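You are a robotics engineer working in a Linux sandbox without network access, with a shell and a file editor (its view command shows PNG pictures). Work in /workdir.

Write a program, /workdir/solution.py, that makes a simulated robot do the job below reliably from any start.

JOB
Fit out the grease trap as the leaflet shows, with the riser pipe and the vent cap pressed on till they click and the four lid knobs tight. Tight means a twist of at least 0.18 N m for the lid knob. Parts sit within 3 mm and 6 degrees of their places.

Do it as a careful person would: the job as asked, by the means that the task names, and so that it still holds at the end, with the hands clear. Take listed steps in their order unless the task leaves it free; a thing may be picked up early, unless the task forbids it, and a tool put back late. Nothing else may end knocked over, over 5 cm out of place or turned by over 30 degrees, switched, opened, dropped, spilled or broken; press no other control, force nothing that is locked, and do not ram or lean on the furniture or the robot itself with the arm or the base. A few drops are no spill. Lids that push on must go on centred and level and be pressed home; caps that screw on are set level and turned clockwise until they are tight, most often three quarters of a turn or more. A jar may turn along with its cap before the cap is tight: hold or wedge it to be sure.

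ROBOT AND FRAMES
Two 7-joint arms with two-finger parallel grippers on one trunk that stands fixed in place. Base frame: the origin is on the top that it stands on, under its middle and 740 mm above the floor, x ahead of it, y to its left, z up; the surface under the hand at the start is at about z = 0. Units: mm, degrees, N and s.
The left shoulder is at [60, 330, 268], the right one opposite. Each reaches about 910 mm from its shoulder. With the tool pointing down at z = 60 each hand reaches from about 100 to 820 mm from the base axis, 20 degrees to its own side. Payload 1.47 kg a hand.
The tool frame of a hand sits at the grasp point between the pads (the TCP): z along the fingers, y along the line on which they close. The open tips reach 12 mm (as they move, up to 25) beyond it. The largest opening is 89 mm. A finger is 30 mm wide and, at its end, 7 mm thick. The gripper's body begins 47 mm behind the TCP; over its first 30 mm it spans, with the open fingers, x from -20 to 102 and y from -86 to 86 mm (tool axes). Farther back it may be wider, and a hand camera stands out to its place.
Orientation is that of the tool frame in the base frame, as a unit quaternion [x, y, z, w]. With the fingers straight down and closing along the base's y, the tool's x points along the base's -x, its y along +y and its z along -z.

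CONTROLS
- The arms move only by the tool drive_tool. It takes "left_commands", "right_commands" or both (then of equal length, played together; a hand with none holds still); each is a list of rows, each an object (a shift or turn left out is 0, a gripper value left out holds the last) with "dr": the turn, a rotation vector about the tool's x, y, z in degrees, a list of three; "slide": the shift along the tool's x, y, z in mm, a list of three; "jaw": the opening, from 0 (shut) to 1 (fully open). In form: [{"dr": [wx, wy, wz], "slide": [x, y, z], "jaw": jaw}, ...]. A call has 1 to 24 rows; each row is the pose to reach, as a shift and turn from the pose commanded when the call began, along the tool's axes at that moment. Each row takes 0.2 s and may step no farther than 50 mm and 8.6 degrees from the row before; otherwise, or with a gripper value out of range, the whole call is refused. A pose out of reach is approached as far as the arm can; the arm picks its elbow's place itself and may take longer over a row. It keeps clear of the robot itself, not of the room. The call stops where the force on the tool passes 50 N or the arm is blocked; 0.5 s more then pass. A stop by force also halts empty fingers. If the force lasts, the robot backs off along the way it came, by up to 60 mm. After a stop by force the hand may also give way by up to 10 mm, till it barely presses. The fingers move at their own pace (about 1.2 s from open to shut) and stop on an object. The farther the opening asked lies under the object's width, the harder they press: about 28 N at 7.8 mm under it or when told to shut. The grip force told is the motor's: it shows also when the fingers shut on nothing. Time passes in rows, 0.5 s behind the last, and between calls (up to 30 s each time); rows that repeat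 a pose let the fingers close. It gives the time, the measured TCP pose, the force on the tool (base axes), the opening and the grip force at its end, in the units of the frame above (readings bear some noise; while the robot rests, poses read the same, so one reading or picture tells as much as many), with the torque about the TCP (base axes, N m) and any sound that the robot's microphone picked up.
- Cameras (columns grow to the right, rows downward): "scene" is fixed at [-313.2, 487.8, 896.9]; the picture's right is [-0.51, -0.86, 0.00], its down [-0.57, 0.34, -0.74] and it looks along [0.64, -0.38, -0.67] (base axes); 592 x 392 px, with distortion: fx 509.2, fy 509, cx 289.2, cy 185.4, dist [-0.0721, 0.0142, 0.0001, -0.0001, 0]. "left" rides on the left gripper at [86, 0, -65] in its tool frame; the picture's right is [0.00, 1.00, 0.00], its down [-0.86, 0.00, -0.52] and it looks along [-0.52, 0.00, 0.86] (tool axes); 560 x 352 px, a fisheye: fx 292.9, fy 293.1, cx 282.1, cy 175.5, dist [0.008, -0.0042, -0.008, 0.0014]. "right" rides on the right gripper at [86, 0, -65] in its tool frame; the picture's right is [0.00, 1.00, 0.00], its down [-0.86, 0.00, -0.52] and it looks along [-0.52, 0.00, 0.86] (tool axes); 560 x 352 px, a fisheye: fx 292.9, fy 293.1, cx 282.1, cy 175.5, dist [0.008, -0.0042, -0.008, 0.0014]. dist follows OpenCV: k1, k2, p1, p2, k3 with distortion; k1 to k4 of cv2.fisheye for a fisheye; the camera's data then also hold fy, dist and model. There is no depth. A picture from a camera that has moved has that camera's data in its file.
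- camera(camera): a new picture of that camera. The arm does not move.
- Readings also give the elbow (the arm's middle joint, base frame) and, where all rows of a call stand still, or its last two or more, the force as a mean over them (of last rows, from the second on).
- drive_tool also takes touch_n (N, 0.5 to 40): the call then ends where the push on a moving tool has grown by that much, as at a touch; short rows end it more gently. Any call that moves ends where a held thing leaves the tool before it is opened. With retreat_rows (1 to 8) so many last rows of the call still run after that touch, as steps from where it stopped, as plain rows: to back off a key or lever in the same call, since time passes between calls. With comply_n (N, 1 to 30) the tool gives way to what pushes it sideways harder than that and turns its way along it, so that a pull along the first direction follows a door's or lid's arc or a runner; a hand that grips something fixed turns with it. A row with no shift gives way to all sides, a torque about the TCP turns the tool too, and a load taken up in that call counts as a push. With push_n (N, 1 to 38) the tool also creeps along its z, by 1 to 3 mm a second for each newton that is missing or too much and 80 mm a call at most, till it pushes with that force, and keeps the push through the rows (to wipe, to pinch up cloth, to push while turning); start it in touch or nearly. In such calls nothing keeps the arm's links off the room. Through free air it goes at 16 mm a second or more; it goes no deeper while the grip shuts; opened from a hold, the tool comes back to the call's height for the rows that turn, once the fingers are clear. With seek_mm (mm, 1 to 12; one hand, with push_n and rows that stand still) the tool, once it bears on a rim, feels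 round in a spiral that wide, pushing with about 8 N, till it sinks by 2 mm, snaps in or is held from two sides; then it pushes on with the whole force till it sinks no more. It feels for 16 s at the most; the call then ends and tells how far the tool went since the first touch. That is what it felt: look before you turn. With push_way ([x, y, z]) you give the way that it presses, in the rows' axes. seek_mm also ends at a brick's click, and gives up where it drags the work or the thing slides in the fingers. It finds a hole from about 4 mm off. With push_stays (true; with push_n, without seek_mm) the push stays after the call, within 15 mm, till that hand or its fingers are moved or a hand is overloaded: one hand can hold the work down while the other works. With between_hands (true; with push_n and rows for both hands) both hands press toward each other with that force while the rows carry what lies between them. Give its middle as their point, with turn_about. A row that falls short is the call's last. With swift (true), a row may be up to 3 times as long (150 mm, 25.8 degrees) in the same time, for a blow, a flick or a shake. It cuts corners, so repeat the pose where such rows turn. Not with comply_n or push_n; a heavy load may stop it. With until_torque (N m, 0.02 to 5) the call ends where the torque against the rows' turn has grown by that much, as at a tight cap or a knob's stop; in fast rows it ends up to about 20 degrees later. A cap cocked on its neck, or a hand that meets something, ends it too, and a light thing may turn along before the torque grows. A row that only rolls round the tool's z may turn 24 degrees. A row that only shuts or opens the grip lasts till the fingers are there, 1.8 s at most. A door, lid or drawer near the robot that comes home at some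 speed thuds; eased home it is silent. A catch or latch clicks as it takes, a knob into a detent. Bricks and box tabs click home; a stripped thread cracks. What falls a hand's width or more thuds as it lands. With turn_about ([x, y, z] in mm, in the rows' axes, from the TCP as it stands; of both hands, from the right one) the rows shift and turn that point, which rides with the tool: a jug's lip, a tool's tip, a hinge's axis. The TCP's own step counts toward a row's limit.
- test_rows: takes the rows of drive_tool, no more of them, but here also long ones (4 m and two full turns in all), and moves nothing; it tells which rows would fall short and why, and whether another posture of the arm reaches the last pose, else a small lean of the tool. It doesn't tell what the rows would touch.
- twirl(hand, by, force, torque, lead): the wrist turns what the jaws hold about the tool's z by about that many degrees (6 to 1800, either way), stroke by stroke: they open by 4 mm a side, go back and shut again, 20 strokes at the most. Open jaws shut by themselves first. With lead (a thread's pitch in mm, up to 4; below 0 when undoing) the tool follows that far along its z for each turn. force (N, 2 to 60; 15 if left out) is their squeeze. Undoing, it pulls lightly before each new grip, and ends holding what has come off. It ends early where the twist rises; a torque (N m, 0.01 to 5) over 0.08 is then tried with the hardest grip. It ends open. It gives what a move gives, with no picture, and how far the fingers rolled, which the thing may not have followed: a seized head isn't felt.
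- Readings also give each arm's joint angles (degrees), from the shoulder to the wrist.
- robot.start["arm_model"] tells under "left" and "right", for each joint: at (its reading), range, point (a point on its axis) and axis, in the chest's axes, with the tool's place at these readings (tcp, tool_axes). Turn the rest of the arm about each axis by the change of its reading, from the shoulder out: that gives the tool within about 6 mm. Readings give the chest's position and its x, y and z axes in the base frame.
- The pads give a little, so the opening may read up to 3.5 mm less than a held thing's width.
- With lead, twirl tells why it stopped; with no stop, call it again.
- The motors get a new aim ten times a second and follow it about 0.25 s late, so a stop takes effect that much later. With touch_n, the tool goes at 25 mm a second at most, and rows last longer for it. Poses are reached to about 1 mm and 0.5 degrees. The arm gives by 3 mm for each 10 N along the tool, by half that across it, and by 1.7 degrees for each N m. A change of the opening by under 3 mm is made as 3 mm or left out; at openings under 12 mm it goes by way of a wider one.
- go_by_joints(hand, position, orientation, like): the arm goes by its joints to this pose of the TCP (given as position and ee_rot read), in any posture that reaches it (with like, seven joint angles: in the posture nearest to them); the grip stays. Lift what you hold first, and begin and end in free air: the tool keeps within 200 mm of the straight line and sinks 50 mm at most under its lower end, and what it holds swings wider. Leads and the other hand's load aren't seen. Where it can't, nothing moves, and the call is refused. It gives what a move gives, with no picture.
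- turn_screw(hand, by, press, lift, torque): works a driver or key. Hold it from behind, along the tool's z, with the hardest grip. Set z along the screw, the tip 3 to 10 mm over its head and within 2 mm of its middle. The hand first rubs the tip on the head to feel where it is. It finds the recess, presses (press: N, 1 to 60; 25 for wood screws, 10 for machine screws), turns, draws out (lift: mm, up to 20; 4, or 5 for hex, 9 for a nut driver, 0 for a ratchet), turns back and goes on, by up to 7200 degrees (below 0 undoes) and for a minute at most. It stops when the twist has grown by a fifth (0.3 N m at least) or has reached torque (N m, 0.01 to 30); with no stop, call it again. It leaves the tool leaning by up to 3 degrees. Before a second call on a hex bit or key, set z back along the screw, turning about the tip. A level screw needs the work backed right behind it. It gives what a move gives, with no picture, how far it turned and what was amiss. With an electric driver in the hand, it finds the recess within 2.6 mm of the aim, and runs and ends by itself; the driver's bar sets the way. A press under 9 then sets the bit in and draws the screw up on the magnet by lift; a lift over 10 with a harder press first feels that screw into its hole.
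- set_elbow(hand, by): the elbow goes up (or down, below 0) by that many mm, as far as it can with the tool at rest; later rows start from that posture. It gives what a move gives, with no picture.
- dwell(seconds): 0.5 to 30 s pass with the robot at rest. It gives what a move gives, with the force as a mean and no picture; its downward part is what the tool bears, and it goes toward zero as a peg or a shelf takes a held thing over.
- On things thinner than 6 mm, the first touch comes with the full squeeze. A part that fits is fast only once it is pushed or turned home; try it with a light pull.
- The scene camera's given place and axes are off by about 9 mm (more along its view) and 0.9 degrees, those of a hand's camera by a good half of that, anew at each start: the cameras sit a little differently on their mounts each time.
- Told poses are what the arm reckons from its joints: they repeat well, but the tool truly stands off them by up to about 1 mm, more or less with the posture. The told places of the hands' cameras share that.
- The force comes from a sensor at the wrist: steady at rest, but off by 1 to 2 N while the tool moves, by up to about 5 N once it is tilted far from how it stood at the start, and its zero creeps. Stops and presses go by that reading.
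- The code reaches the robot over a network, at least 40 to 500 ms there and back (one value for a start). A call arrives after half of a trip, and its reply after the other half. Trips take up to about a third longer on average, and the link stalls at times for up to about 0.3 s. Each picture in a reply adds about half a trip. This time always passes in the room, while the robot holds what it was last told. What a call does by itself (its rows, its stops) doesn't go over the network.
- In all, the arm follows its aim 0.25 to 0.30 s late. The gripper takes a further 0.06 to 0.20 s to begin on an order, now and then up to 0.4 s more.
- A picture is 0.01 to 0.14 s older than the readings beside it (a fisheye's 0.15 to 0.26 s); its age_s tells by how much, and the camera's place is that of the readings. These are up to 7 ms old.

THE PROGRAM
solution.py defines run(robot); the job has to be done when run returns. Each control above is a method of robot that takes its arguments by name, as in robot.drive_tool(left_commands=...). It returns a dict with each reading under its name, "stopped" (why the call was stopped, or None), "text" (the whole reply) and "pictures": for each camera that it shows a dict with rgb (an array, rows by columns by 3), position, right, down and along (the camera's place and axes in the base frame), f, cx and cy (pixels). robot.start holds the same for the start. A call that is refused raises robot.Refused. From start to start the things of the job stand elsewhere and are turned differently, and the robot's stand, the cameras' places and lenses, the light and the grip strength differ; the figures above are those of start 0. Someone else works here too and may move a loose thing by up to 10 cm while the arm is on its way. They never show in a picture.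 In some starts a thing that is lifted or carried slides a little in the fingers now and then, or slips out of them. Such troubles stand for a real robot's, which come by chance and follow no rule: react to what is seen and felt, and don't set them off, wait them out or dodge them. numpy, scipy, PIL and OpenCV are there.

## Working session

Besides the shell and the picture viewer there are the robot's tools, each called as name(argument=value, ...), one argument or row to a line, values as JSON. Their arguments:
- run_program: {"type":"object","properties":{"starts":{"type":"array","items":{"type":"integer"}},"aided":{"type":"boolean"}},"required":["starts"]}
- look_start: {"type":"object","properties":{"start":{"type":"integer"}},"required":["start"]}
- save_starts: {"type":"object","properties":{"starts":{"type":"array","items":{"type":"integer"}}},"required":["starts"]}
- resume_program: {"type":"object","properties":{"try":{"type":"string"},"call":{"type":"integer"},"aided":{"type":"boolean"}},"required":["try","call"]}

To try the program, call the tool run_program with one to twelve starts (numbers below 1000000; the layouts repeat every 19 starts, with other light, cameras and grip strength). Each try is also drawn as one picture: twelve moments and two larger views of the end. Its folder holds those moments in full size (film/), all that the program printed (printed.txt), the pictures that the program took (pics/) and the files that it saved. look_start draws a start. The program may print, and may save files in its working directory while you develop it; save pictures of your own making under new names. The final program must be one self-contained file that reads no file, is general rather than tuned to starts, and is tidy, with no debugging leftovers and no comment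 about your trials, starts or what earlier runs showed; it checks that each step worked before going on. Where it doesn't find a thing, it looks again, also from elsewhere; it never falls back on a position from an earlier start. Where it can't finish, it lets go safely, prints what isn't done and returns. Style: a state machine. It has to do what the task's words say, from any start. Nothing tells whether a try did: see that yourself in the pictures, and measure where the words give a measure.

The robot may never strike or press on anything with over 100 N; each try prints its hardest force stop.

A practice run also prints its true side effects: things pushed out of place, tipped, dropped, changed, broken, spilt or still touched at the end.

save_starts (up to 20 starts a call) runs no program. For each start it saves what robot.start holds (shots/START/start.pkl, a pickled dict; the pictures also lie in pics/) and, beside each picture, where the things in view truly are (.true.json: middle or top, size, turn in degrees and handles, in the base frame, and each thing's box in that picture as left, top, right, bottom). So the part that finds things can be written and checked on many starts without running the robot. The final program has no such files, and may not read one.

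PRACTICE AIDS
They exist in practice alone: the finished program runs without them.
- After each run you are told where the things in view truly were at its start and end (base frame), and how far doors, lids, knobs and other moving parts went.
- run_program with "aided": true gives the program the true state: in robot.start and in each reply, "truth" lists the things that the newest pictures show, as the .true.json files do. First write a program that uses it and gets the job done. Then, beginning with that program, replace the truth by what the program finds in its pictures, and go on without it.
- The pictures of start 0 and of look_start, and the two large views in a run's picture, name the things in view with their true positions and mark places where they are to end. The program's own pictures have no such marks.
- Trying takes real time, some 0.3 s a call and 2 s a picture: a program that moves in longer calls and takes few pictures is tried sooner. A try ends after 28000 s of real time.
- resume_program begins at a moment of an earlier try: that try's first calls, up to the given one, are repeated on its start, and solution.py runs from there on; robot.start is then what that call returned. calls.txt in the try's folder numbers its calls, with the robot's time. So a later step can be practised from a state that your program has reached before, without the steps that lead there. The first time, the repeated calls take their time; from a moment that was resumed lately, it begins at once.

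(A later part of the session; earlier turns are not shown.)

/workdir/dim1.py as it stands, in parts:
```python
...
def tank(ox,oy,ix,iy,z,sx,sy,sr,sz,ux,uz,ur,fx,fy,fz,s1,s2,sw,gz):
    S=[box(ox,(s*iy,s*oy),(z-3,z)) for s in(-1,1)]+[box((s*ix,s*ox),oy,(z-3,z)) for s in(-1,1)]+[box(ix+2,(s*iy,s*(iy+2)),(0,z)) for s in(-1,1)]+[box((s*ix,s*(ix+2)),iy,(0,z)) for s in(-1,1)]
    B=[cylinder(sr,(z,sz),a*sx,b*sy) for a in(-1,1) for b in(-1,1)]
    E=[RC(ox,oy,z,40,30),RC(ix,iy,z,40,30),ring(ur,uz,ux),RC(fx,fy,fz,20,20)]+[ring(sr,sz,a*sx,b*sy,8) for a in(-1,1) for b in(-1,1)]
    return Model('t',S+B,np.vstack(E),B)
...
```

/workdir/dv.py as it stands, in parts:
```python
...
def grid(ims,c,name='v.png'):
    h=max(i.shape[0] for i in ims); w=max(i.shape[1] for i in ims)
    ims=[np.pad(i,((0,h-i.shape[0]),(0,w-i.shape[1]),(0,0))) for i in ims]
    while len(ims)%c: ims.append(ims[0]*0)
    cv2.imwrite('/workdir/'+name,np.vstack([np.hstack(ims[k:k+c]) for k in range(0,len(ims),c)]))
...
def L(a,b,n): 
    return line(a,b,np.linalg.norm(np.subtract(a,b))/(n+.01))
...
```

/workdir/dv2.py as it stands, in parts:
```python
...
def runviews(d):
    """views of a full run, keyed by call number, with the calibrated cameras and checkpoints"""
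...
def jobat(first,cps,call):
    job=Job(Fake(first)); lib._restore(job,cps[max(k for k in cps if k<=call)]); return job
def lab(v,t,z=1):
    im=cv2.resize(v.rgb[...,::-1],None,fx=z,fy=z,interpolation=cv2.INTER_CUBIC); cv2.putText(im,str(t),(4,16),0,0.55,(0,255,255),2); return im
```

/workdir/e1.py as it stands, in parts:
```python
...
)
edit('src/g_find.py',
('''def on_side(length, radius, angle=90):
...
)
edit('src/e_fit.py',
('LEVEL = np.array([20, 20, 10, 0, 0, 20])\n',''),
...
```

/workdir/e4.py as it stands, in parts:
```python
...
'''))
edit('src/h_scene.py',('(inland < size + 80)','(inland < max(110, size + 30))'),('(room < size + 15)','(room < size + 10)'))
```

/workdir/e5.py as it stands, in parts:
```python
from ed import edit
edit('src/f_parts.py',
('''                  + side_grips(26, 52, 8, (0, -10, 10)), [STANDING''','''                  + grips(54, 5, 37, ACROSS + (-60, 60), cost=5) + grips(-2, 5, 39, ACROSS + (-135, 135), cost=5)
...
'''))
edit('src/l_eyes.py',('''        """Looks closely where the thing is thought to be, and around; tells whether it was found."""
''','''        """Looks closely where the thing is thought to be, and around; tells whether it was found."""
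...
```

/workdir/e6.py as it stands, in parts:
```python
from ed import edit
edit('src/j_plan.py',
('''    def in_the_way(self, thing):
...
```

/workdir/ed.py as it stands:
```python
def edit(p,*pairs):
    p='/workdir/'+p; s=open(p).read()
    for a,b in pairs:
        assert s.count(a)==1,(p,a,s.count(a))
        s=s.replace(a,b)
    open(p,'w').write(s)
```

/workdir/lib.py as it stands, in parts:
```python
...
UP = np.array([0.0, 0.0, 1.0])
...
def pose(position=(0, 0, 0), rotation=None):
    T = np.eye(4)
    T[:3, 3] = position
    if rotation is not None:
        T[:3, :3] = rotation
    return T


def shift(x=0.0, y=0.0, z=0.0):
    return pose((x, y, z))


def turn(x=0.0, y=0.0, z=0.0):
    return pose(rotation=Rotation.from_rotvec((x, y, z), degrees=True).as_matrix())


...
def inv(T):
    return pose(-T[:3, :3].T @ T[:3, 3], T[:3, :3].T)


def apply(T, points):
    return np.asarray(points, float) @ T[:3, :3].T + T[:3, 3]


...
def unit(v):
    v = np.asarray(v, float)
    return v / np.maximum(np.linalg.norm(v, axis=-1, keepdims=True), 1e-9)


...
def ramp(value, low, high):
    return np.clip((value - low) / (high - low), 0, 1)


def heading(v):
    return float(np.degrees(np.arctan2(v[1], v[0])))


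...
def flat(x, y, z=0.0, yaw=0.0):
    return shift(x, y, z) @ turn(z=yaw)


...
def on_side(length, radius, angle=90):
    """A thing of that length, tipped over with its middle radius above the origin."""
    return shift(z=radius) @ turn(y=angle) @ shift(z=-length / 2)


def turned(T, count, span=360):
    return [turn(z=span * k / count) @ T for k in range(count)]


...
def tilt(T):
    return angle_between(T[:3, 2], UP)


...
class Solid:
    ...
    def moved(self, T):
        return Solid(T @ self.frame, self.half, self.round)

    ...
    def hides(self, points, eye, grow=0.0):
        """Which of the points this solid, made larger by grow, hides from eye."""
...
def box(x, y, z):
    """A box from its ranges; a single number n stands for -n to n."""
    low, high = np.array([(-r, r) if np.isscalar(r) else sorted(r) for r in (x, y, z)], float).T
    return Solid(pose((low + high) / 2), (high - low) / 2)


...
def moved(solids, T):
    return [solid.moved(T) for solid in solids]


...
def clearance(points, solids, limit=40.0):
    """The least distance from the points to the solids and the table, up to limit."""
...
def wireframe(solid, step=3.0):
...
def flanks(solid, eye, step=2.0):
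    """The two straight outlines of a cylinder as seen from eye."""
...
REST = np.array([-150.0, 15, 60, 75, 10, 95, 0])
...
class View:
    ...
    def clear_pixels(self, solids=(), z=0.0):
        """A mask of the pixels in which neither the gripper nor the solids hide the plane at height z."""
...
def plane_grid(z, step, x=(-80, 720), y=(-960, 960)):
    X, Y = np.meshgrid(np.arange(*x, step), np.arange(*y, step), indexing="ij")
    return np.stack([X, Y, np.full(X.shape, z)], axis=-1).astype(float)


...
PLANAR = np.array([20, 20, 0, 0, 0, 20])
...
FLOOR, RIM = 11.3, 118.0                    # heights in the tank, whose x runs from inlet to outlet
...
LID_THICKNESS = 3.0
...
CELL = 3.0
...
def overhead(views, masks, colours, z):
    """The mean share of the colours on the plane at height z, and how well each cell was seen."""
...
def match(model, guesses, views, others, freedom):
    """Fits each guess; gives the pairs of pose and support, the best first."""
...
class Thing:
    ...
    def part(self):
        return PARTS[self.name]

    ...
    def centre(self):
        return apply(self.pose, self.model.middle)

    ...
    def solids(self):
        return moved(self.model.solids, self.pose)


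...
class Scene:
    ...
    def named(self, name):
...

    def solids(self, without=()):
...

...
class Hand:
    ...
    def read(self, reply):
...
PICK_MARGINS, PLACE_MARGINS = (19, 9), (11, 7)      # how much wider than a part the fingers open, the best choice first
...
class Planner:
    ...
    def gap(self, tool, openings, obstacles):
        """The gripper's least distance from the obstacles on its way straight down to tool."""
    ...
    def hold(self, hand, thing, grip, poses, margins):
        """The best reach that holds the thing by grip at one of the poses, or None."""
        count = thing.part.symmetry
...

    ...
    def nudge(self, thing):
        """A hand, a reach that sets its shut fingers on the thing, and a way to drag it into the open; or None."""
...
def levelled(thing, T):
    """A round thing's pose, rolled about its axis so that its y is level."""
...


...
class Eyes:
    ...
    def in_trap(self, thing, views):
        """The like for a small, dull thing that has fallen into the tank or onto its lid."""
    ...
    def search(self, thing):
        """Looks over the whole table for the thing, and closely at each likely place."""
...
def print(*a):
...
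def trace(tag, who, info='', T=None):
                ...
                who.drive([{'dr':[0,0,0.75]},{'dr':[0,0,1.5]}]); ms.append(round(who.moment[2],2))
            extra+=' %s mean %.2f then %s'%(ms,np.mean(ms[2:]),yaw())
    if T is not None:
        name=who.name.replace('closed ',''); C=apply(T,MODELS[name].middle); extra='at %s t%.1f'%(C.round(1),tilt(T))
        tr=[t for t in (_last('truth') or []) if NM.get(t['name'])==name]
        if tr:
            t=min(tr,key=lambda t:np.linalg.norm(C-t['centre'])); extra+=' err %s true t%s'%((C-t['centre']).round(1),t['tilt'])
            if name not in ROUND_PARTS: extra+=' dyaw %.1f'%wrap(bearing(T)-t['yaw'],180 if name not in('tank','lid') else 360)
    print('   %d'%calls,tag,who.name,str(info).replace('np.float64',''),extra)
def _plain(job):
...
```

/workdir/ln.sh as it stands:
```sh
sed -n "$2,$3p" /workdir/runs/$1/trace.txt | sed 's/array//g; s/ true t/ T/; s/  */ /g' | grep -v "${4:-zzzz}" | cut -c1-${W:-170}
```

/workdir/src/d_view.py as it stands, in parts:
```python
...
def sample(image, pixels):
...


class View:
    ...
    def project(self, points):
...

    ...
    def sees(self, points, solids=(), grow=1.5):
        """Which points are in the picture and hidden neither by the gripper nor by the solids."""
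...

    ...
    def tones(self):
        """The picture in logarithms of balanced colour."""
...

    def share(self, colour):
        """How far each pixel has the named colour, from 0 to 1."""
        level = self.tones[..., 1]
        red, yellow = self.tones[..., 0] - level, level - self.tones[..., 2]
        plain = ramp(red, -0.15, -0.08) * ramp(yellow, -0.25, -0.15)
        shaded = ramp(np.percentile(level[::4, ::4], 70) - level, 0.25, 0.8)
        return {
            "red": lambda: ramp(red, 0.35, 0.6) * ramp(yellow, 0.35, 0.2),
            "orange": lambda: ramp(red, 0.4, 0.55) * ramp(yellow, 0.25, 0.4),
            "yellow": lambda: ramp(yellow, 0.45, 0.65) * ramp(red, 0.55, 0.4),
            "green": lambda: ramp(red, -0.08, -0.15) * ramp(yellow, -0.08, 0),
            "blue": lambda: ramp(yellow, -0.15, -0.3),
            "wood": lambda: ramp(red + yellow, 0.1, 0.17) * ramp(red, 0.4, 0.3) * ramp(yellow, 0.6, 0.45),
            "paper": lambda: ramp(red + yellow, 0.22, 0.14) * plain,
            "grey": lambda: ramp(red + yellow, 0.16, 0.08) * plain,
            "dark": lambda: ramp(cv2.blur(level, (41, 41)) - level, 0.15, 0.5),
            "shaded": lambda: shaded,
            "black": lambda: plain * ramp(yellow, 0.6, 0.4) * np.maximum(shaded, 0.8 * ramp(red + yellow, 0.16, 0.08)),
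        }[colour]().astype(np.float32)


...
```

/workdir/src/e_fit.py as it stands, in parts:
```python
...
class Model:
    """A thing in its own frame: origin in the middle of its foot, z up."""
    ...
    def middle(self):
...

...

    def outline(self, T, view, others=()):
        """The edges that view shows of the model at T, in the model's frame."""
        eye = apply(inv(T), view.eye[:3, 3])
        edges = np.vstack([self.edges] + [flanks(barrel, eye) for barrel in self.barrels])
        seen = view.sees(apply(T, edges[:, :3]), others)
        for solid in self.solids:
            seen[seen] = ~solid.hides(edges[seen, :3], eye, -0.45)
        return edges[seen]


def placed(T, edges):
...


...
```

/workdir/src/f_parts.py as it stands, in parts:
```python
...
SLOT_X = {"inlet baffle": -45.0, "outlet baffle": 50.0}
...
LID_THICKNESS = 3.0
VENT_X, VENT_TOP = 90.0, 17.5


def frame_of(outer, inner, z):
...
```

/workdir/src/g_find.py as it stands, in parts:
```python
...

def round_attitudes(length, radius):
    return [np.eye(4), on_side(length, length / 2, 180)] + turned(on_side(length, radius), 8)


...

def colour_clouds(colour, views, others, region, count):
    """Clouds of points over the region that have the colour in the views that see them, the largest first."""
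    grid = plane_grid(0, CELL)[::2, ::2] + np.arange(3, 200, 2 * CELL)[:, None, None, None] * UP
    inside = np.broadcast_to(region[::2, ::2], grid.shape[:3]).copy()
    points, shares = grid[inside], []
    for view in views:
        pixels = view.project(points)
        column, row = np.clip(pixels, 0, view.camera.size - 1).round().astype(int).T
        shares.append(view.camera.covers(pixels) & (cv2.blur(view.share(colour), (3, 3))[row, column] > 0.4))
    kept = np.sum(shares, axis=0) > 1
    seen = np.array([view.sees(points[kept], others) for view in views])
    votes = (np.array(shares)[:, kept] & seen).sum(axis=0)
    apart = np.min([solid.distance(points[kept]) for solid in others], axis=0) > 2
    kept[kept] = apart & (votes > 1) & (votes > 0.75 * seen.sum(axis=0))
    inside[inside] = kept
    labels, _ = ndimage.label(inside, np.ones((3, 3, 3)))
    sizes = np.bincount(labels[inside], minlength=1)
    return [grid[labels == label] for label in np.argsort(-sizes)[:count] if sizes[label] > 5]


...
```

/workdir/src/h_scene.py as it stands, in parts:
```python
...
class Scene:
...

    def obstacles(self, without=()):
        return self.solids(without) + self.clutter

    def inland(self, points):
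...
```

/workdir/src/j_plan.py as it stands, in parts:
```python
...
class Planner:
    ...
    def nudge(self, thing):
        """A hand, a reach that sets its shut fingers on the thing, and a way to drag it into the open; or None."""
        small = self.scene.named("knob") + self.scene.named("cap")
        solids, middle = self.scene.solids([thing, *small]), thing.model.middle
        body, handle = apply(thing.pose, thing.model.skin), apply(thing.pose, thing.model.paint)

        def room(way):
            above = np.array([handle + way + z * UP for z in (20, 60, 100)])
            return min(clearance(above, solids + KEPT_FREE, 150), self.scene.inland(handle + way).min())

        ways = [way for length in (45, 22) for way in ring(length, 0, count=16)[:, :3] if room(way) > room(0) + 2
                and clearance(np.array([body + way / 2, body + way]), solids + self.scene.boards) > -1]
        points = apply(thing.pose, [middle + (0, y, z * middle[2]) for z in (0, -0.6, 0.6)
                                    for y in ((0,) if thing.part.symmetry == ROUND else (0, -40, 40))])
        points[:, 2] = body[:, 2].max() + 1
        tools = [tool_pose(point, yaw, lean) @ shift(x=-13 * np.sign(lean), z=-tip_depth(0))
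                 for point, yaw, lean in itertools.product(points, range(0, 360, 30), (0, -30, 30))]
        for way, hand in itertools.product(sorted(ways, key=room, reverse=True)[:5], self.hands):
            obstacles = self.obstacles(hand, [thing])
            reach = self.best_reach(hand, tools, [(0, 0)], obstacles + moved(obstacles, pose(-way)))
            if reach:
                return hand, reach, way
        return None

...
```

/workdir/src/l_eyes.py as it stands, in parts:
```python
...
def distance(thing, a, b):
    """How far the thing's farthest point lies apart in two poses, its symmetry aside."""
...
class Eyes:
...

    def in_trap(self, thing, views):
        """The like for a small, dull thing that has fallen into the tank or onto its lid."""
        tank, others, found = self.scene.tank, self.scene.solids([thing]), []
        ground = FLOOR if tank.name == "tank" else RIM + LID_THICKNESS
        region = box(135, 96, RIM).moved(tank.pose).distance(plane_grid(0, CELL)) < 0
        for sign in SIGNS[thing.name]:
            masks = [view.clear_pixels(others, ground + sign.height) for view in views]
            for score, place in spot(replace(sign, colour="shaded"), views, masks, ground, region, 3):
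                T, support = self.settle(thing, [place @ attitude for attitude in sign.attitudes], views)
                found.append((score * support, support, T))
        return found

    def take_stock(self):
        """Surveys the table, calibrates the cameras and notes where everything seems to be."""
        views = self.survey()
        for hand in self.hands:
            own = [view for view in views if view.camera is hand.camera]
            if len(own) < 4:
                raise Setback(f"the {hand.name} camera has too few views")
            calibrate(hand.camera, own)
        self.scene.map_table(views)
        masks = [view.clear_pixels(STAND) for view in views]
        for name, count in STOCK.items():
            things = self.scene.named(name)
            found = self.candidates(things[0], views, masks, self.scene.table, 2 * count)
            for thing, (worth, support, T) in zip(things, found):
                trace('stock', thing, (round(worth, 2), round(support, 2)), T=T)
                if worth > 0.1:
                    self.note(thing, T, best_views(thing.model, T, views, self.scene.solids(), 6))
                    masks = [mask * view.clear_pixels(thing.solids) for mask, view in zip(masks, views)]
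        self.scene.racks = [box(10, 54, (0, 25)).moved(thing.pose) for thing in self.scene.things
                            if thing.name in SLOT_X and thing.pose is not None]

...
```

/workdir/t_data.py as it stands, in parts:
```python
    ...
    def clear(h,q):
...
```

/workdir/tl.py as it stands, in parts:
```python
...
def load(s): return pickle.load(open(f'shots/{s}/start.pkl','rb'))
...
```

```bash
cd /workdir; cat > t42.py <<'E'
from dv2 import *
import re
ims=[]
for s in (62,65,68):
    d='runs/032_start%d'%s; L=open(d+'/trace.txt').read().split('\n'); i=[k for k,l in enumerate(L) if 'DROPPED' in l][0]
    ins=[l for l in L[i:] if 'inspect' in l][:2]; print(s,*[l[:230].replace('np.float64','') for l in ins],sep='\n')
    V,cps,R,first=runviews(d); c=int(ins[0].split()[0]); ks=[k for k in V if k<=c][-3:]; ims+=[cv2.resize(lab(V[k],k),None,fx=.8,fy=.8) for k in ks]
grid(ims,3)
E
python3 t42.py
```

```text
62
   116 inspect riser [(0.03, 0.05), (0.06, 0.11), (0.06, 0.1), (0.1, 0.22), (0.13, 0.31), (0.06, 0.15), (0.04, 0.1), (0.05, 0.13), (0.05, 0.14)] at [ 325.8 -340.    30.6] t90.0 err [  -6.2 -179.    -0.4] true t92
   180 inspect riser [(0.0, 0.05), (0.07, 0.11), (0.04, 0.1)] at [ 312.6 -299.6   80. ] t0.0 err [ -19.4 -138.6   49. ] true t92
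65
   140 inspect riser [(0.05, 0.09), (0.08, 0.13), (0.08, 0.13), (0.03, 0.1), (0.03, 0.12), (0.03, 0.1), (0.08, 0.18), (0.01, 0.03), (0.02, 0.08)] at [ 335.2 -249.5   80. ] t0.0 err [46.2 13.5 49. ] true t91
   203 inspect riser [(0.11, 0.32), (0.04, 0.12), (0.04, 0.1), (0.01, 0.12), (0.0, 0.0), (0.13, 0.35)] at [ 318.  -334.9  104.8] t5.9 err [ 29.  -71.9  73.8] true t91
68
   109 inspect riser [(0.02, 0.04), (0.05, 0.09), (0.06, 0.1), (0.1, 0.2), (0.08, 0.2), (0.1, 0.25), (0.05, 0.13), (0.05, 0.15), (0.02, 0.08)] at [ 376.2 -198.    24.9] t91.7 err [ 2.2 -5.  -5.1] true t92
   171 inspect riser [(0.06, 0.14), (0.03, 0.08), (0.02, 0.06), (0.02, 0.07), (0.03, 0.17), (0.0, 0.93), (0.1, 0.36)] at [ 336.2 -331.2   92.5] t0.0 err [ -37.8 -138.2   62.5] true t92
```

View /workdir/v.png

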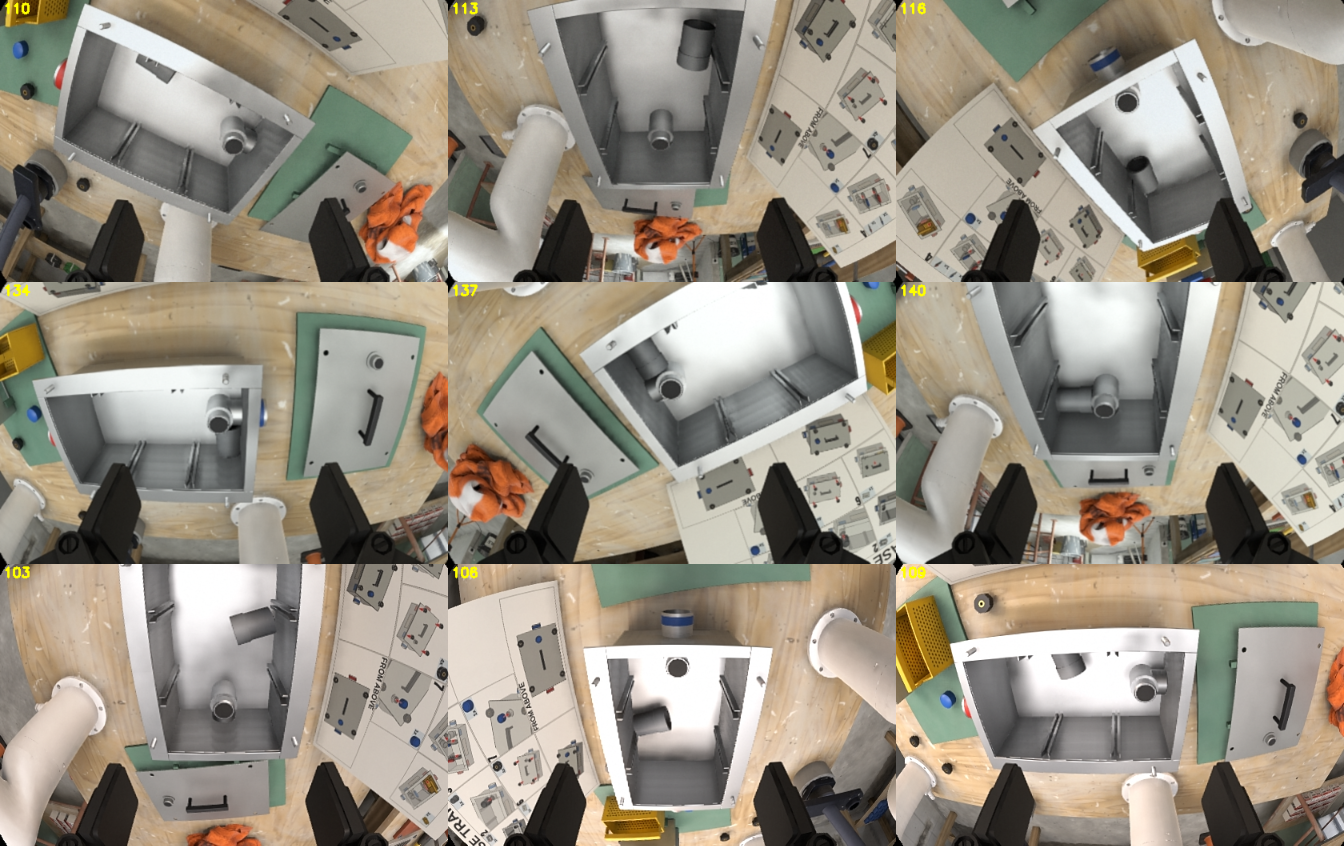

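```bash
cd /workdir; cat > t44.py <<'E'
import pickle,glob,numpy as np,os,re
for d in sorted(glob.glob('runs/0[0-3]*')):
    if not os.path.exists(d+'/trace.txt'): continue
    L=open(d+'/trace.txt').read().split('\n')
    for i,l in enumerate(L):
        if 'slipped out' in l and not any('DROPPED' in x for x in L[max(0,i-4):i]):
            n=sum('gripped' in x for x in L[:i]); g=[x for x in L[:i] if 'gripped' in x]
            log=[x for x in pickle.load(open(d+'/log.pkl','rb')) if x[0]!='note']; base=int(open(d+'/base.txt').read()) if os.path.exists(d+'/base.txt') else 0
            if not g: print(d,l); continue
            c=int(g[-1].split()[0])-base; h=g[-1].split()[2]; t0=log[c][2]['time_s']; w=log[c][2][h+'_opening']; out=[]
            for nm,k,r in log[c:c+25]:
                if h+'_opening' in r and nm!='camera':
                    out.append('%s %.1f %s'%(nm[:2],r['time_s']-t0,np.round(r[h+'_position']).astype(int).tolist()))
                    if r[h+'_opening']<w-5 or 'left' in str(r.get('stopped')).replace('left hand',''): break
            print(d[5:],'lift',n,l[11:45],'|',out[0],'...',' > '.join(out[-2:]),str(r.get('stopped'))[:40])
E
python3 t44.py | cut -c1-230
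```

```text
019_start23 lift 1 SET_DOWN: the riser slipped out of | dr 0.0 [418, -58, 38] ... dw 7.9 [563, 108, 223] > dr 14.9 [563, 107, 79] stopped in row 8 (right hand): the held 
023_start65 lift 2 SET_DOWN: the riser slipped out of | dr 0.0 [140, -97, 37] ... dw 12.8 [609, 306, 232] > dr 15.8 [609, 306, 181] stopped in row 3 (left hand): the held t
023_start65 lift 5 PICK: the riser slipped out of the | dr 0.0 [605, 217, 44] ... dr 1.9 [605, 216, 75] > dr 3.7 [605, 216, 229] stopped in row 5 (left hand): the held t
023_start72 lift 1 RECOVER: the riser slipped out of  | dr 0.0 [304, 43, 45] ... go 9.4 [689, -349, 376] > go 11.8 [568, -687, 233] stopped (right hand): the held thing lef
023_start75 lift 2 RECOVER: the riser slipped out of  | dr 0.0 [605, 288, 44] ... dr 3.5 [604, 289, 229] > go 5.2 [484, 20, 361] stopped (left hand): the held thing left
023_start80 lift 5 RECOVER: the outlet baffle slipped | dr 0.0 [357, 147, 115] ... dr 3.7 [357, 147, 292] > go 5.2 [362, 132, 298] stopped (left hand): the held thing left
runs/024_start69 the riser slipped out of the fingers
runs/025_start69 the inlet baffle slipped out of the fingers
runs/026_start69 the inlet baffle slipped out of the fingers
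runs/027_start69 the basket slipped out of the fingers
```

```bash
cd /workdir; cat > t45.py <<'E'
import glob,os,re,numpy as np
for d in sorted(glob.glob('runs/0[0-3]*')):
    if not os.path.exists(d+'/trace.txt') or d<'runs/019': continue
    L=open(d+'/trace.txt').read().replace('np.float64','').split('\n'); n=0; plan=''; out=[]
    for i,l in enumerate(L):
        if l.startswith('   plan'): plan=' '.join(l.split()[1:]).split(' cost')[0]
        if 'gripped' in l: n+=1
        m=re.search(r' load .*?(\[\(.*\)\]) at',l)
        if m:
            a,b=eval(m.group(1)); v=np.array((b if b[0]>a[0]+.09 else a)[1])
            if np.linalg.norm(v[:3])>3.3: out.append('#%d %s slid %.0f (s%.2f)'%(n,plan,np.linalg.norm(v[:3]),max(a[0],b[0])))
        if 'slipped out' in l and not any('DROPPED' in x for x in L[max(0,i-4):i]): out.append('#%d %s OUT'%(n,plan))
    if out: print(d[5:],'of',n,'|',' ; '.join(out))
E
python3 t45.py | cut -c1-330
```

```text
019_start19 of 10 | #2 left lean 0 w 12 slid 5 (s0.69) ; #4 left lean 0 w 12 slid 6 (s0.67)
019_start23 of 13 | #1 right lean -105 w 39 OUT ; #5 left lean 0 w 12 slid 5 (s0.67)
019_start28 of 9 | #1 left lean -60 w 37 slid 4 (s0.59) ; #5 left lean 0 w 12 slid 4 (s0.66)
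022_start61 of 12 | #1 right lean -105 w 39 slid 4 (s0.65)
023_start65 of 15 | #2 left lean -75 w 37 slid 5 (s0.74) ; #2 left lean -75 w 37 OUT ; #5 left lean 0 w 37 OUT ; #8 left lean 0 w 12 slid 5 (s0.71) ; #9 left lean 0 w 12 slid 7 (s0.67)
023_start69 of 11 | #1 right lean -60 w 37 slid 9 (s0.51)
023_start72 of 1 | #1 right lean -75 w 37 OUT
023_start75 of 14 | #2 left lean 0 w 37 OUT ; #3 left lean 90 w 52 slid 6 (s0.69) ; #6 left lean 0 w 12 slid 4 (s0.69)
023_start80 of 5 | #5 left lean 0 w 12 OUT
024_start69 of 0 | #0  OUT
025_start69 of 0 | #0  OUT
026_start69 of 0 | #0  OUT
027_start69 of 0 | #0  OUT
028_start69 of 11 | #8 outlet baffle left lean 45 w 54 slid 4 (s0.58) ; #8 outlet baffle left lean 45 w 54 slid 4 (s0.57)
028_start80 of 9 | #7 outlet baffle left lean 0 w 12 slid 4 (s0.68)
031_start59 of 18 | #18 cap right lean 75 w 30 slid 6 (s0.77) ; #18 cap right lean 75 w 30 slid 6 (s0.61)
031_start65 of 12 | #2 inlet baffle left lean 0 w 12 slid 4 (s0.69) ; #4 basket left lean 0 w 12 slid 5 (s0.66)
031_start73 of 14 | #5 outlet baffle left lean 0 w 54 slid 4 (s0.59)
032_start65 of 3 | #2 riser left lean -75 w 37 slid 5 (s0.81)
```

```bash
cd /workdir; cat > t46.py <<'E'
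from dv2 import *
def cases():
  for s in (59,62,65,68):
    d='runs/032_start%d'%s; L=open(d+'/trace.txt').read().split('\n'); i=[k for k,l in enumerate(L) if 'DROPPED' in l][0]
    c=[int(l.split()[0]) for l in L[i:] if ' inspect' in l][0]
    V,cps,R,first=runviews(d); views=[V[k] for k in V if k<=c][-3:]; job=jobat(first,cps,c); th=job.scene.named('riser')[0]
    tr=[t for k in V if k>c-9 for t in V[k].truth or [] if t['name']=='riser pipe'][0]
    yield s,job,th,views,np.array(tr['centre'],float),V,c
if __name__=='__main__':
  ims=[]
  for s,job,th,views,C,V,c in cases():
    oth=job.scene.solids([th]); tk=job.scene.tank.pose
    T,sup=match(th.model,[flat(*C[:2],FLOOR,y)@on_side(52,19.3) for y in range(0,360,15)],views,oth,PLANAR)[0]
    print(s,'true in tank',apply(inv(tk),C).round(),'axis %d'%heading((inv(tk)@T)[:3,2]),'support %.2f'%sup,(apply(T,th.model.middle)-C).round(1))
    t0=time.time(); print([(round(w,2),round(u,2),apply(inv(tk)@P,th.model.middle).round().tolist()) for w,u,P in job.eyes.in_trap(th,views)],time.time()-t0)
    masks=[v.clear_pixels(oth,31) for v in views]; sh,seen=overhead(views,masks,['shaded'],31); g=plane_grid(0,CELL); i,j=np.unravel_index(np.linalg.norm(g[...,:2]-tk[:2,3],axis=-1).argmin(),sh.shape)
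    im=np.dstack([1-seen,sh*seen,sh*seen])[i-30:i+30,j-48:j+48]; ims.append(cv2.resize((im*255).astype(np.uint8),None,fx=4,fy=4,interpolation=0))
  grid(ims,2)
E
python3 t46.py
```

```text
59 true in tank [-52.  32.  30.] axis 170 support 0.66 [-0.2  1.   0.6]
[(0.08, 0.19, [-116.0, 46.0, 31.0]), (0.24, 0.65, [-53.0, 31.0, 31.0]), (0.03, 0.1, [-119.0, -35.0, 31.0]), (0.04, 0.15, [-92.0, 68.0, 37.0])] 1.760366439819336
62 true in tank [-49.  47.  31.] axis 172 support 0.63 [ 0.3 -0.3 -0.4]
[(0.1, 0.22, [-87.0, 59.0, 31.0]), (0.13, 0.31, [130.0, 41.0, 31.0]), (0.06, 0.15, [-31.0, 57.0, 31.0]), (0.04, 0.1, [-81.0, 63.0, 37.0]), (0.05, 0.13, [-44.0, 67.0, 37.0]), (0.05, 0.14, [137.0, 24.0, 37.0])] 2.0777454376220703
65 true in tank [103. -46.  31.] axis -89 support 0.67 [ 0.8  0.3 -0.4]
[(0.03, 0.1, [97.0, -23.0, 31.0]), (0.03, 0.12, [103.0, 69.0, 31.0]), (0.03, 0.1, [-101.0, -65.0, 31.0]), (0.08, 0.18, [-95.0, 64.0, 37.0]), (0.01, 0.03, [-102.0, -56.0, 37.0]), (0.02, 0.08, [101.0, 60.0, 37.0])] 1.9849653244018555
68 true in tank [-18.  40.  30.] axis 107 support 0.71 [-0.5 -1.7  0.6]
[(0.1, 0.2, [127.0, 36.0, 31.0]), (0.08, 0.2, [-109.0, 49.0, 31.0]), (0.1, 0.25, [-13.0, 42.0, 25.0]), (0.05, 0.13, [135.0, 36.0, 37.0]), (0.05, 0.15, [136.0, -32.0, 37.0]), (0.02, 0.08, [100.0, 71.0, 37.0])] 1.8633742332458496
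```

View /workdir/v.png

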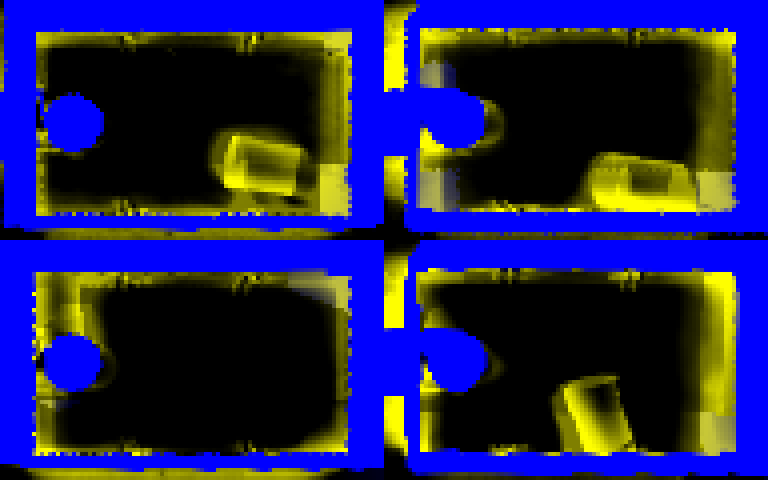

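```bash
cd /workdir; python3 - <<'E'
from ed import edit
edit('src/d_view.py',
('''        shaded = ramp(np.percentile(level[::4, ::4], 70) - level, 0.25, 0.8)
''',''),
('''            "shaded": lambda: shaded,
            "black": lambda: plain * ramp(yellow, 0.6, 0.4) * np.maximum(shaded, 0.8 * ramp(red + yellow, 0.16, 0.08)),
''','''            "black": lambda: plain * ramp(yellow, 0.6, 0.4) * np.maximum(
                ramp(np.percentile(level[::4, ::4], 70) - level, 0.25, 0.8), 0.8 * ramp(red + yellow, 0.16, 0.08)),
'''))
s=open('src/l_eyes.py').read(); a=s.index('    def in_trap('); b=s.index('    def take_stock(')
s=s[:a]+'''    def in_trap(self, thing, views):
        """The like for a small, dull thing that has fallen into the tank or onto its lid; it is found by its edges."""
        tank, model, others = self.scene.tank, thing.model, self.scene.solids([thing])
        ground = tank.pose @ shift(z=FLOOR if tank.name == "tank" else RIM + LID_THICKNESS)
        length, radius = 2 * model.middle[2], model.barrels[0].half[0]
        shifts = plane_grid(0, 4, (-132, 133), (-92, 93)).reshape(-1, 3) @ ground[:3, :3].T
        shifts = shifts[np.min([solid.distance(ground[:3, 3] + shifts + 16 * UP) for solid in others], axis=0) > 10]
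        poses = sweep(model, [ground @ T for T in round_attitudes(length, radius, 36)], shifts, views, others)
        fits = match(model, poses + [T @ on_side(length, length / 2, 180) for T in poses], views, others, PLANAR)
        return [(0.5 * support, support - 0.08, T) for T, support in fits[:1]]

'''+s[b:]
open('src/l_eyes.py','w').write(s)
edit('src/g_find.py',
('''def round_attitudes(length, radius):
    return [np.eye(4), on_side(length, length / 2, 180)] + turned(on_side(length, radius), 8)''',
'''def round_attitudes(length, radius, count=8):
    return [np.eye(4), on_side(length, length / 2, 180)] + turned(on_side(length, radius), count)'''),
('''def colour_clouds(''','''def sweep(model, attitudes, shifts, views, others, count=10):
    """The poses, out of all the attitudes at all the shifts, along whose outlines the views show most edges."""
    scores = np.zeros((len(attitudes), len(shifts)))
    for view in views:
        down, right = np.gradient(view.tones.mean(axis=-1))
        grain = np.dstack([down ** 2 - right ** 2, -2 * right * down]) / (right ** 2 + down ** 2 + 0.04 ** 2)[..., None]
        grain = cv2.GaussianBlur(grain, (0, 0), 1.2) * view.clear_pixels(others, apply(attitudes[0], model.middle)[2])[..., None]
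        for score, T in zip(scores, attitudes):
            edges = placed(T, Model.outline(model, T, view, hidden_by_hand=False))[::2]
            pixels = view.project(edges[:, :3] + shifts[:, None])
            u, v = unit(view.project(edges[:, :3] + edges[:, 3:] + shifts[:, None]) - pixels).transpose(2, 0, 1)
            score += np.sum(sample(grain, pixels) * np.dstack([u * u - v * v, 2 * u * v]), axis=2).mean(axis=1)
    poses = []
    for _ in range(count):
        attitude, place = np.unravel_index(scores.argmax(), scores.shape)
        poses.append(pose(shifts[place]) @ attitudes[attitude])
        scores[:, np.linalg.norm(shifts - shifts[place], axis=1) < 9] = -np.inf
    return poses


def colour_clouds('''))
edit('src/g_find.py',('''            edges = placed(T, Model.outline(model, T, view, hidden_by_hand=False))[::2]
''','''            edges = placed(T, model.edges_toward(apply(inv(T), view.eye[:3, 3])))[::2]
'''))
edit('src/e_fit.py',('''    def outline(self, T, view, others=()):
        """The edges that view shows of the model at T, in the model's frame."""
        eye = apply(inv(T), view.eye[:3, 3])
        edges = np.vstack([self.edges] + [flanks(barrel, eye) for barrel in self.barrels])
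        seen = view.sees(apply(T, edges[:, :3]), others)
        for solid in self.solids:
            seen[seen] = ~solid.hides(edges[seen, :3], eye, -0.45)
        return edges[seen]
''','''    def edges_toward(self, eye):
        """The edges that the model itself doesn't hide from eye, all in its own frame."""
        edges = np.vstack([self.edges] + [flanks(barrel, eye) for barrel in self.barrels])
        for solid in self.solids:
            edges = edges[~solid.hides(edges[:, :3], eye, -0.45)]
        return edges

    def outline(self, T, view, others=()):
        """The edges that view shows of the model at T, in the model's frame."""
        edges = self.edges_toward(apply(inv(T), view.eye[:3, 3]))
        return edges[view.sees(apply(T, edges[:, :3]), others)]
'''))
s=open('t46.py').read(); s=s[:s.index("    masks=")]
open('t46.py','w').write(s)
E
python3 t46.py; cat > t47.py <<'E'
from dv2 import *
V,cps,R,first=runviews('runs/031_start62'); job=jobat(first,cps,419); th=job.thing; views=[V[k] for k in V if 410<k<=419]
print(len(views),[(round(w,2),round(u,2),apply(P,th.model.middle).round().tolist(),round(tilt(P))) for w,u,P in job.eyes.in_trap(th,views)],'true 309 -161 134')
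for d in ('023_start59','023_start65','023_start75'):
    V,cps,R,first=runviews('runs/'+d)
    for k,c in cps.items():
        if c['state']=='LOCATE' and c['things'][c['thing']]['model'] in('lid',):
            job=jobat(first,cps,k); th=job.scene.named('riser')[0]
    ks=[k for k in V if k<60 and V[k].sees(job.scene.tank.centre[None]+[[0,0,50]])[0]][:3]; job=jobat(first,cps,ks[-1]+30); th=job.scene.named('riser')[0]
    print(d,'ghost',[(round(w,2),round(u,2),apply(P,th.model.middle).round().tolist(),round(tilt(P))) for w,u,P in job.eyes.in_trap(th,[V[k] for k in ks])])
E
python3 t47.py
```

```text
59 true in tank [-52.  32.  30.] axis 170 support 0.66 [-0.2  1.   0.6]
[(0.33, 0.59, [-53.0, 31.0, 30.0])] 2.9022929668426514
62 true in tank [-49.  47.  31.] axis 172 support 0.63 [ 0.3 -0.3 -0.4]
[(0.31, 0.54, [-49.0, 47.0, 30.0])] 2.6338868141174316
65 true in tank [103. -46.  31.] axis -89 support 0.67 [ 0.8  0.3 -0.4]
[(0.32, 0.57, [103.0, -45.0, 30.0])] 2.6136553287506104
68 true in tank [-18.  40.  30.] axis 107 support 0.71 [-0.5 -1.7  0.6]
[(0.37, 0.65, [-16.0, 39.0, 30.0])] 2.6759095191955566
3 [(0.34, 0.6, [309.0, -162.0, 135.0], 90)] true 309 -161 134Traceback (most recent call last):
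  File "/workdir/t47.py", line 10, in <module>
    print(d,'ghost',[(round(w,2),round(u,2),apply(P,th.model.middle).round().tolist(),round(tilt(P))) for w,u,P in job.eyes.in_trap(th,[V[k] for k in ks])])
                                                                                                                   ~~~~~~~~~~~~~~~~^^^^^^^^^^^^^^^^^^^^^^^
  File "/workdir/lib.py", line 1879, in in_trap
    ground = tank.pose @ shift(z=FLOOR if tank.name == "tank" else RIM + LID_THICKNESS)
             ~~~~~~~~~~^~~~~~~~~~~~~~~~~~~~~~~~~~~~~~~~~~~~~~~~~~~~~~~~~~~~~~~~~~~~~~~~
ValueError: matmul: Input operand 0 does not have enough dimensions (has 0, gufunc core with signature (n?,k),(k,m?)->(n?,m?) requires 1)
```

```bash
cd /workdir; python3 - <<'E'
from ed import edit
edit('src/f_parts.py',('''VENT_X, VENT_TOP = 90.0, 17.5
''','''VENT_X, VENT_TOP = 90.0, 17.5
RAILS = [box((x - 7, x + 7), (s * 57, s * 72), (FLOOR, 108)) for x in SLOT_X.values() for s in (-1, 1)]
'''))
edit('src/h_scene.py',('''    def obstacles(self, without=()):
        return self.solids(without) + self.clutter
''','''    def obstacles(self, without=()):
        return self.solids(without) + self.clutter + ([] if self.tank.pose is None else moved(RAILS, self.tank.pose))
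'''))
edit('src/j_plan.py',('''        solids, middle = self.scene.solids([thing, *small]), thing.model.middle''','''        solids, middle = self.scene.obstacles([thing, *small]), thing.model.middle'''),
('''solids + self.scene.boards) > -1]''','''solids + self.scene.boards) > least]'''),
('''        def room(way):
            above''','''        least = min(clearance(body, solids + self.scene.boards), 0) - 1

        def room(way):
            above'''))
E
cat > t47.py <<'E'
from dv2 import *
from t46 import cases
for d in ('023_start59','023_start65','023_start75','023_start71'):
    V,cps,R,first=runviews('runs/'+d); k0=min(k for k,c in cps.items() if c['state']=='LOCATE'); job=jobat(first,cps,k0); th=job.scene.named('riser')[0]
    ks=[k for k in V if k<k0 and V[k].sees(job.scene.tank.centre[None]+[[0,0,50]])[0]]; ks.sort(key=lambda k:np.linalg.norm((V[k].eye[:3,3]-job.scene.tank.centre)[:2]))
    print(d,'ghost',[(round(w,2),round(u,2),apply(P,th.model.middle).round().tolist(),round(tilt(P))) for w,u,P in job.eyes.in_trap(th,[V[k] for k in ks[:3]])])
ims=[]
for s,job,th,views,C,V,c in cases():
    if s in(62,68):
        v=views[1]; im=lab(v,s,2); E=np.vstack([wireframe(r.moved(job.scene.tank.pose),2) for r in RAILS])[:,:3]
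        for p in v.project(E): cv2.circle(im,(int(2*p[0]+.5),int(2*p[1]+.5)),0,(0,0,255),-1)
        ims.append(im[:520,250:850])
grid(ims,2)
E
python3 t47.py
```

```text
023_start59 ghost [(0.17, 0.27, [329.0, -298.0, 30.0], 90)]
023_start65 ghost [(0.2, 0.32, [243.0, -224.0, 30.0], 90)]
023_start75 ghost [(0.32, 0.55, [246.0, -81.0, 30.0], 90)]
023_start71 ghost [(0.2, 0.33, [242.0, -71.0, 30.0], 90)]
```

View /workdir/v.png

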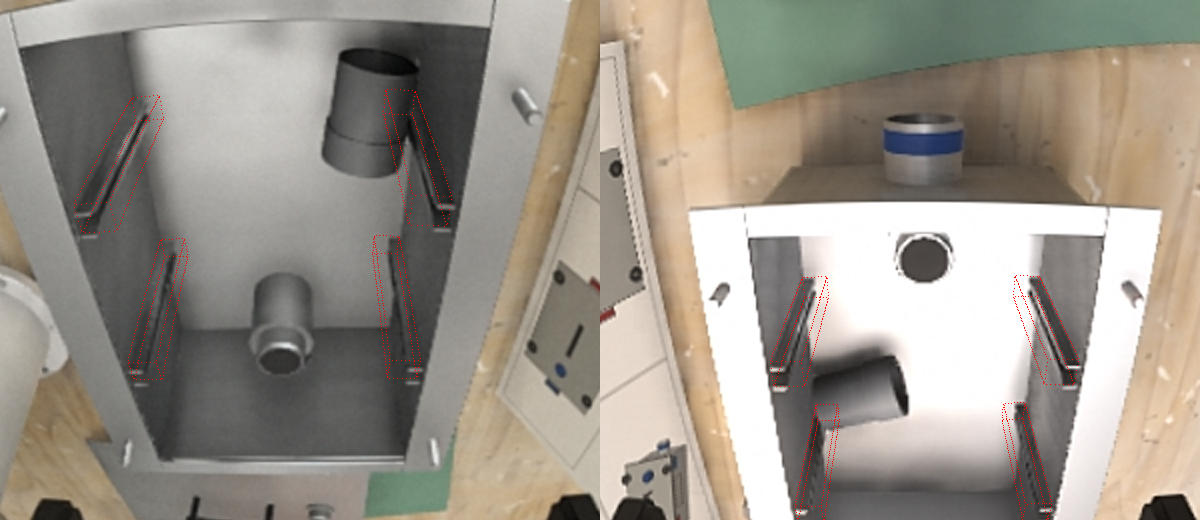

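```bash
cd /workdir; python3 - <<'E'
from ed import edit
edit('src/f_parts.py',('box((x - 7, x + 7), (s * 57, s * 72), (FLOOR, 108))','box((x - 7, x + 7), (s * 66, s * 72), (FLOOR, 110))'))
edit('src/l_eyes.py',('''        return [(0.5 * support, support - 0.08, T) for T, support in fits[:1]]
''','''        shown = [sum(len(model.outline(T, view, others)) for view in views) / len(model.edges) for T, _ in fits]
        return [(0.5 * support * ramp(seen, 0, 1.5), support - 0.08, T) for (T, support), seen in zip(fits, shown)]
'''))
s=open('t47.py').read(); open('t47.py','w').write(s[:s.index('ims=[]')].replace('round(tilt(P)))','sum(len(th.model.outline(P,V[k],job.scene.solids([th]))) for k in ks[:3])/128)'))
E
python3 t47.py; sed -i 's/\.round()\.tolist()) for/.round().tolist(),sum(len(th.model.outline(P,v,oth)) for v in views)\/128) for/; s/in_trap(th,views)\]/in_trap(th,views)[:2]]/' t46.py; python3 t46.py
cat > t48.py <<'E'
from dv2 import *
from t46 import cases
for s,job,th,views,C,V,c in cases():
    th.pose=job.eyes.in_trap(th,views)[0][2]; P=job.planner; P.refused.clear(); t0=time.time()
    for h in job.hands: h.joints=REST; h.parked=True
    best=[]
    for g in th.part.grips:
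        ob=P.obstacles(job.hands[0],[th])[:-4]+moved(RAILS,job.scene.tank.pose)
        tools=[levelled(th,th.pose)@turn(z=15*k)@g.tool for k in range(24)]; tools=[t for t in tools if t[2,2]<0 and abs(t[2,1])<.6]
        gs=[P.gap(t,(g.width+9,g.width),ob) for t in tools]
        if gs: k=np.argmax(gs); best.append((round(gs[k],1),g.lean,g.width,round(180-tilt(tools[k])),round(abs(tools[k][2,1]),2),[P.hold(h,th,g,[th.pose],PICK_MARGINS) is not None for h in job.hands] if gs[k]>2.5 else ''))
    n=P.nudge(th); print(s,str(sorted(best,key=lambda b:-b[0])[:4]).replace('np.float64',''),'nudge',n and n[2].round())
E
python3 t48.py
```

```text
023_start59 ghost [(np.float64(0.15), 0.27, [329.0, -298.0, 30.0], 1.3359375), (np.float64(0.15), 0.27, [329.0, -298.0, 30.0], 1.3359375), (np.float64(0.14), 0.24, [328.0, -298.0, 30.0], 1.3515625), (np.float64(0.14), 0.24, [328.0, -298.0, 30.0], 1.328125)]
023_start65 ghost [(np.float64(0.2), 0.32, [243.0, -224.0, 30.0], 1.6875), (np.float64(0.19), 0.3, [243.0, -225.0, 30.0], 1.671875), (np.float64(0.14), 0.2, [292.0, -258.0, 30.0], 2.0), (np.float64(0.14), 0.2, [292.0, -258.0, 30.0], 2.109375)]
023_start75 ghost [(np.float64(0.08), 0.55, [246.0, -81.0, 30.0], 0.3671875), (np.float64(0.09), 0.53, [246.0, -82.0, 30.0], 0.4296875), (np.float64(0.16), 0.23, [292.0, -258.0, 30.0], 2.0390625), (np.float64(0.15), 0.23, [292.0, -258.0, 30.0], 1.953125)]
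023_start71 ghost [(np.float64(0.18), 0.33, [242.0, -71.0, 30.0], 1.3046875), (np.float64(0.17), 0.31, [242.0, -71.0, 30.0], 1.2734375), (np.float64(0.17), 0.25, [242.0, 46.0, 30.0], 1.6171875), (np.float64(0.16), 0.24, [242.0, 47.0, 30.0], 1.6171875)]
59 true in tank [-52.  32.  30.] axis 170 support 0.66 [-0.2  1.   0.6]
[(np.float64(0.33), 0.59, [-53.0, 31.0, 30.0], 2.546875), (np.float64(0.29), 0.51, [-53.0, 31.0, 30.0], 2.578125)] 2.738497018814087
62 true in tank [-49.  47.  31.] axis 172 support 0.63 [ 0.3 -0.3 -0.4]
[(np.float64(0.31), 0.54, [-49.0, 47.0, 30.0], 2.4453125), (np.float64(0.29), 0.49, [-49.0, 47.0, 30.0], 2.4375)] 2.5740127563476562
65 true in tank [103. -46.  31.] axis -89 support 0.67 [ 0.8  0.3 -0.4]
[(np.float64(0.23), 0.57, [103.0, -45.0, 30.0], 1.046875), (np.float64(0.22), 0.44, [103.0, -45.0, 30.0], 1.2890625)] 2.8227758407592773
68 true in tank [-18.  40.  30.] axis 107 support 0.71 [-0.5 -1.7  0.6]
[(np.float64(0.37), 0.65, [-16.0, 39.0, 30.0], 2.2109375), (np.float64(0.37), 0.65, [-16.0, 39.0, 30.0], 2.2109375)] 2.935938835144043
59 [((-1.1), 90, 52, 0, (0.0), ''), ((-1.3), 90, 37, 30, (0.5), ''), ((-1.3), 90, 52, 0, (0.0), ''), ((-1.3), 90, 52, 0, (0.0), '')] nudge [-42.  17.   0.]
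62 [((-1.4), -105, 39, 15, (0.0), ''), ((-1.4), -120, 39, 33, (0.26), ''), ((-1.4), 105, 39, 15, (0.0), ''), ((-1.4), 90, 52, 0, (0.0), '')] nudge [-42.  17.   0.]
65 [((-1.2), -120, 37, 30, (0.0), ''), ((-1.2), -60, 37, 33, (0.26), ''), ((-1.2), 60, 37, 33, (0.26), ''), ((-1.4), -90, 37, 15, (0.26), '')] nudge None
68 [((9.1), -105, 39, 15, (0.0), [True, True]), ((2.1), -105, 39, 21, (0.26), ''), ((1.9), -90, 39, 0, (0.0), ''), ((-0.1), -75, 39, 21, (0.26), '')] nudge [-32.  32.   0.]
```

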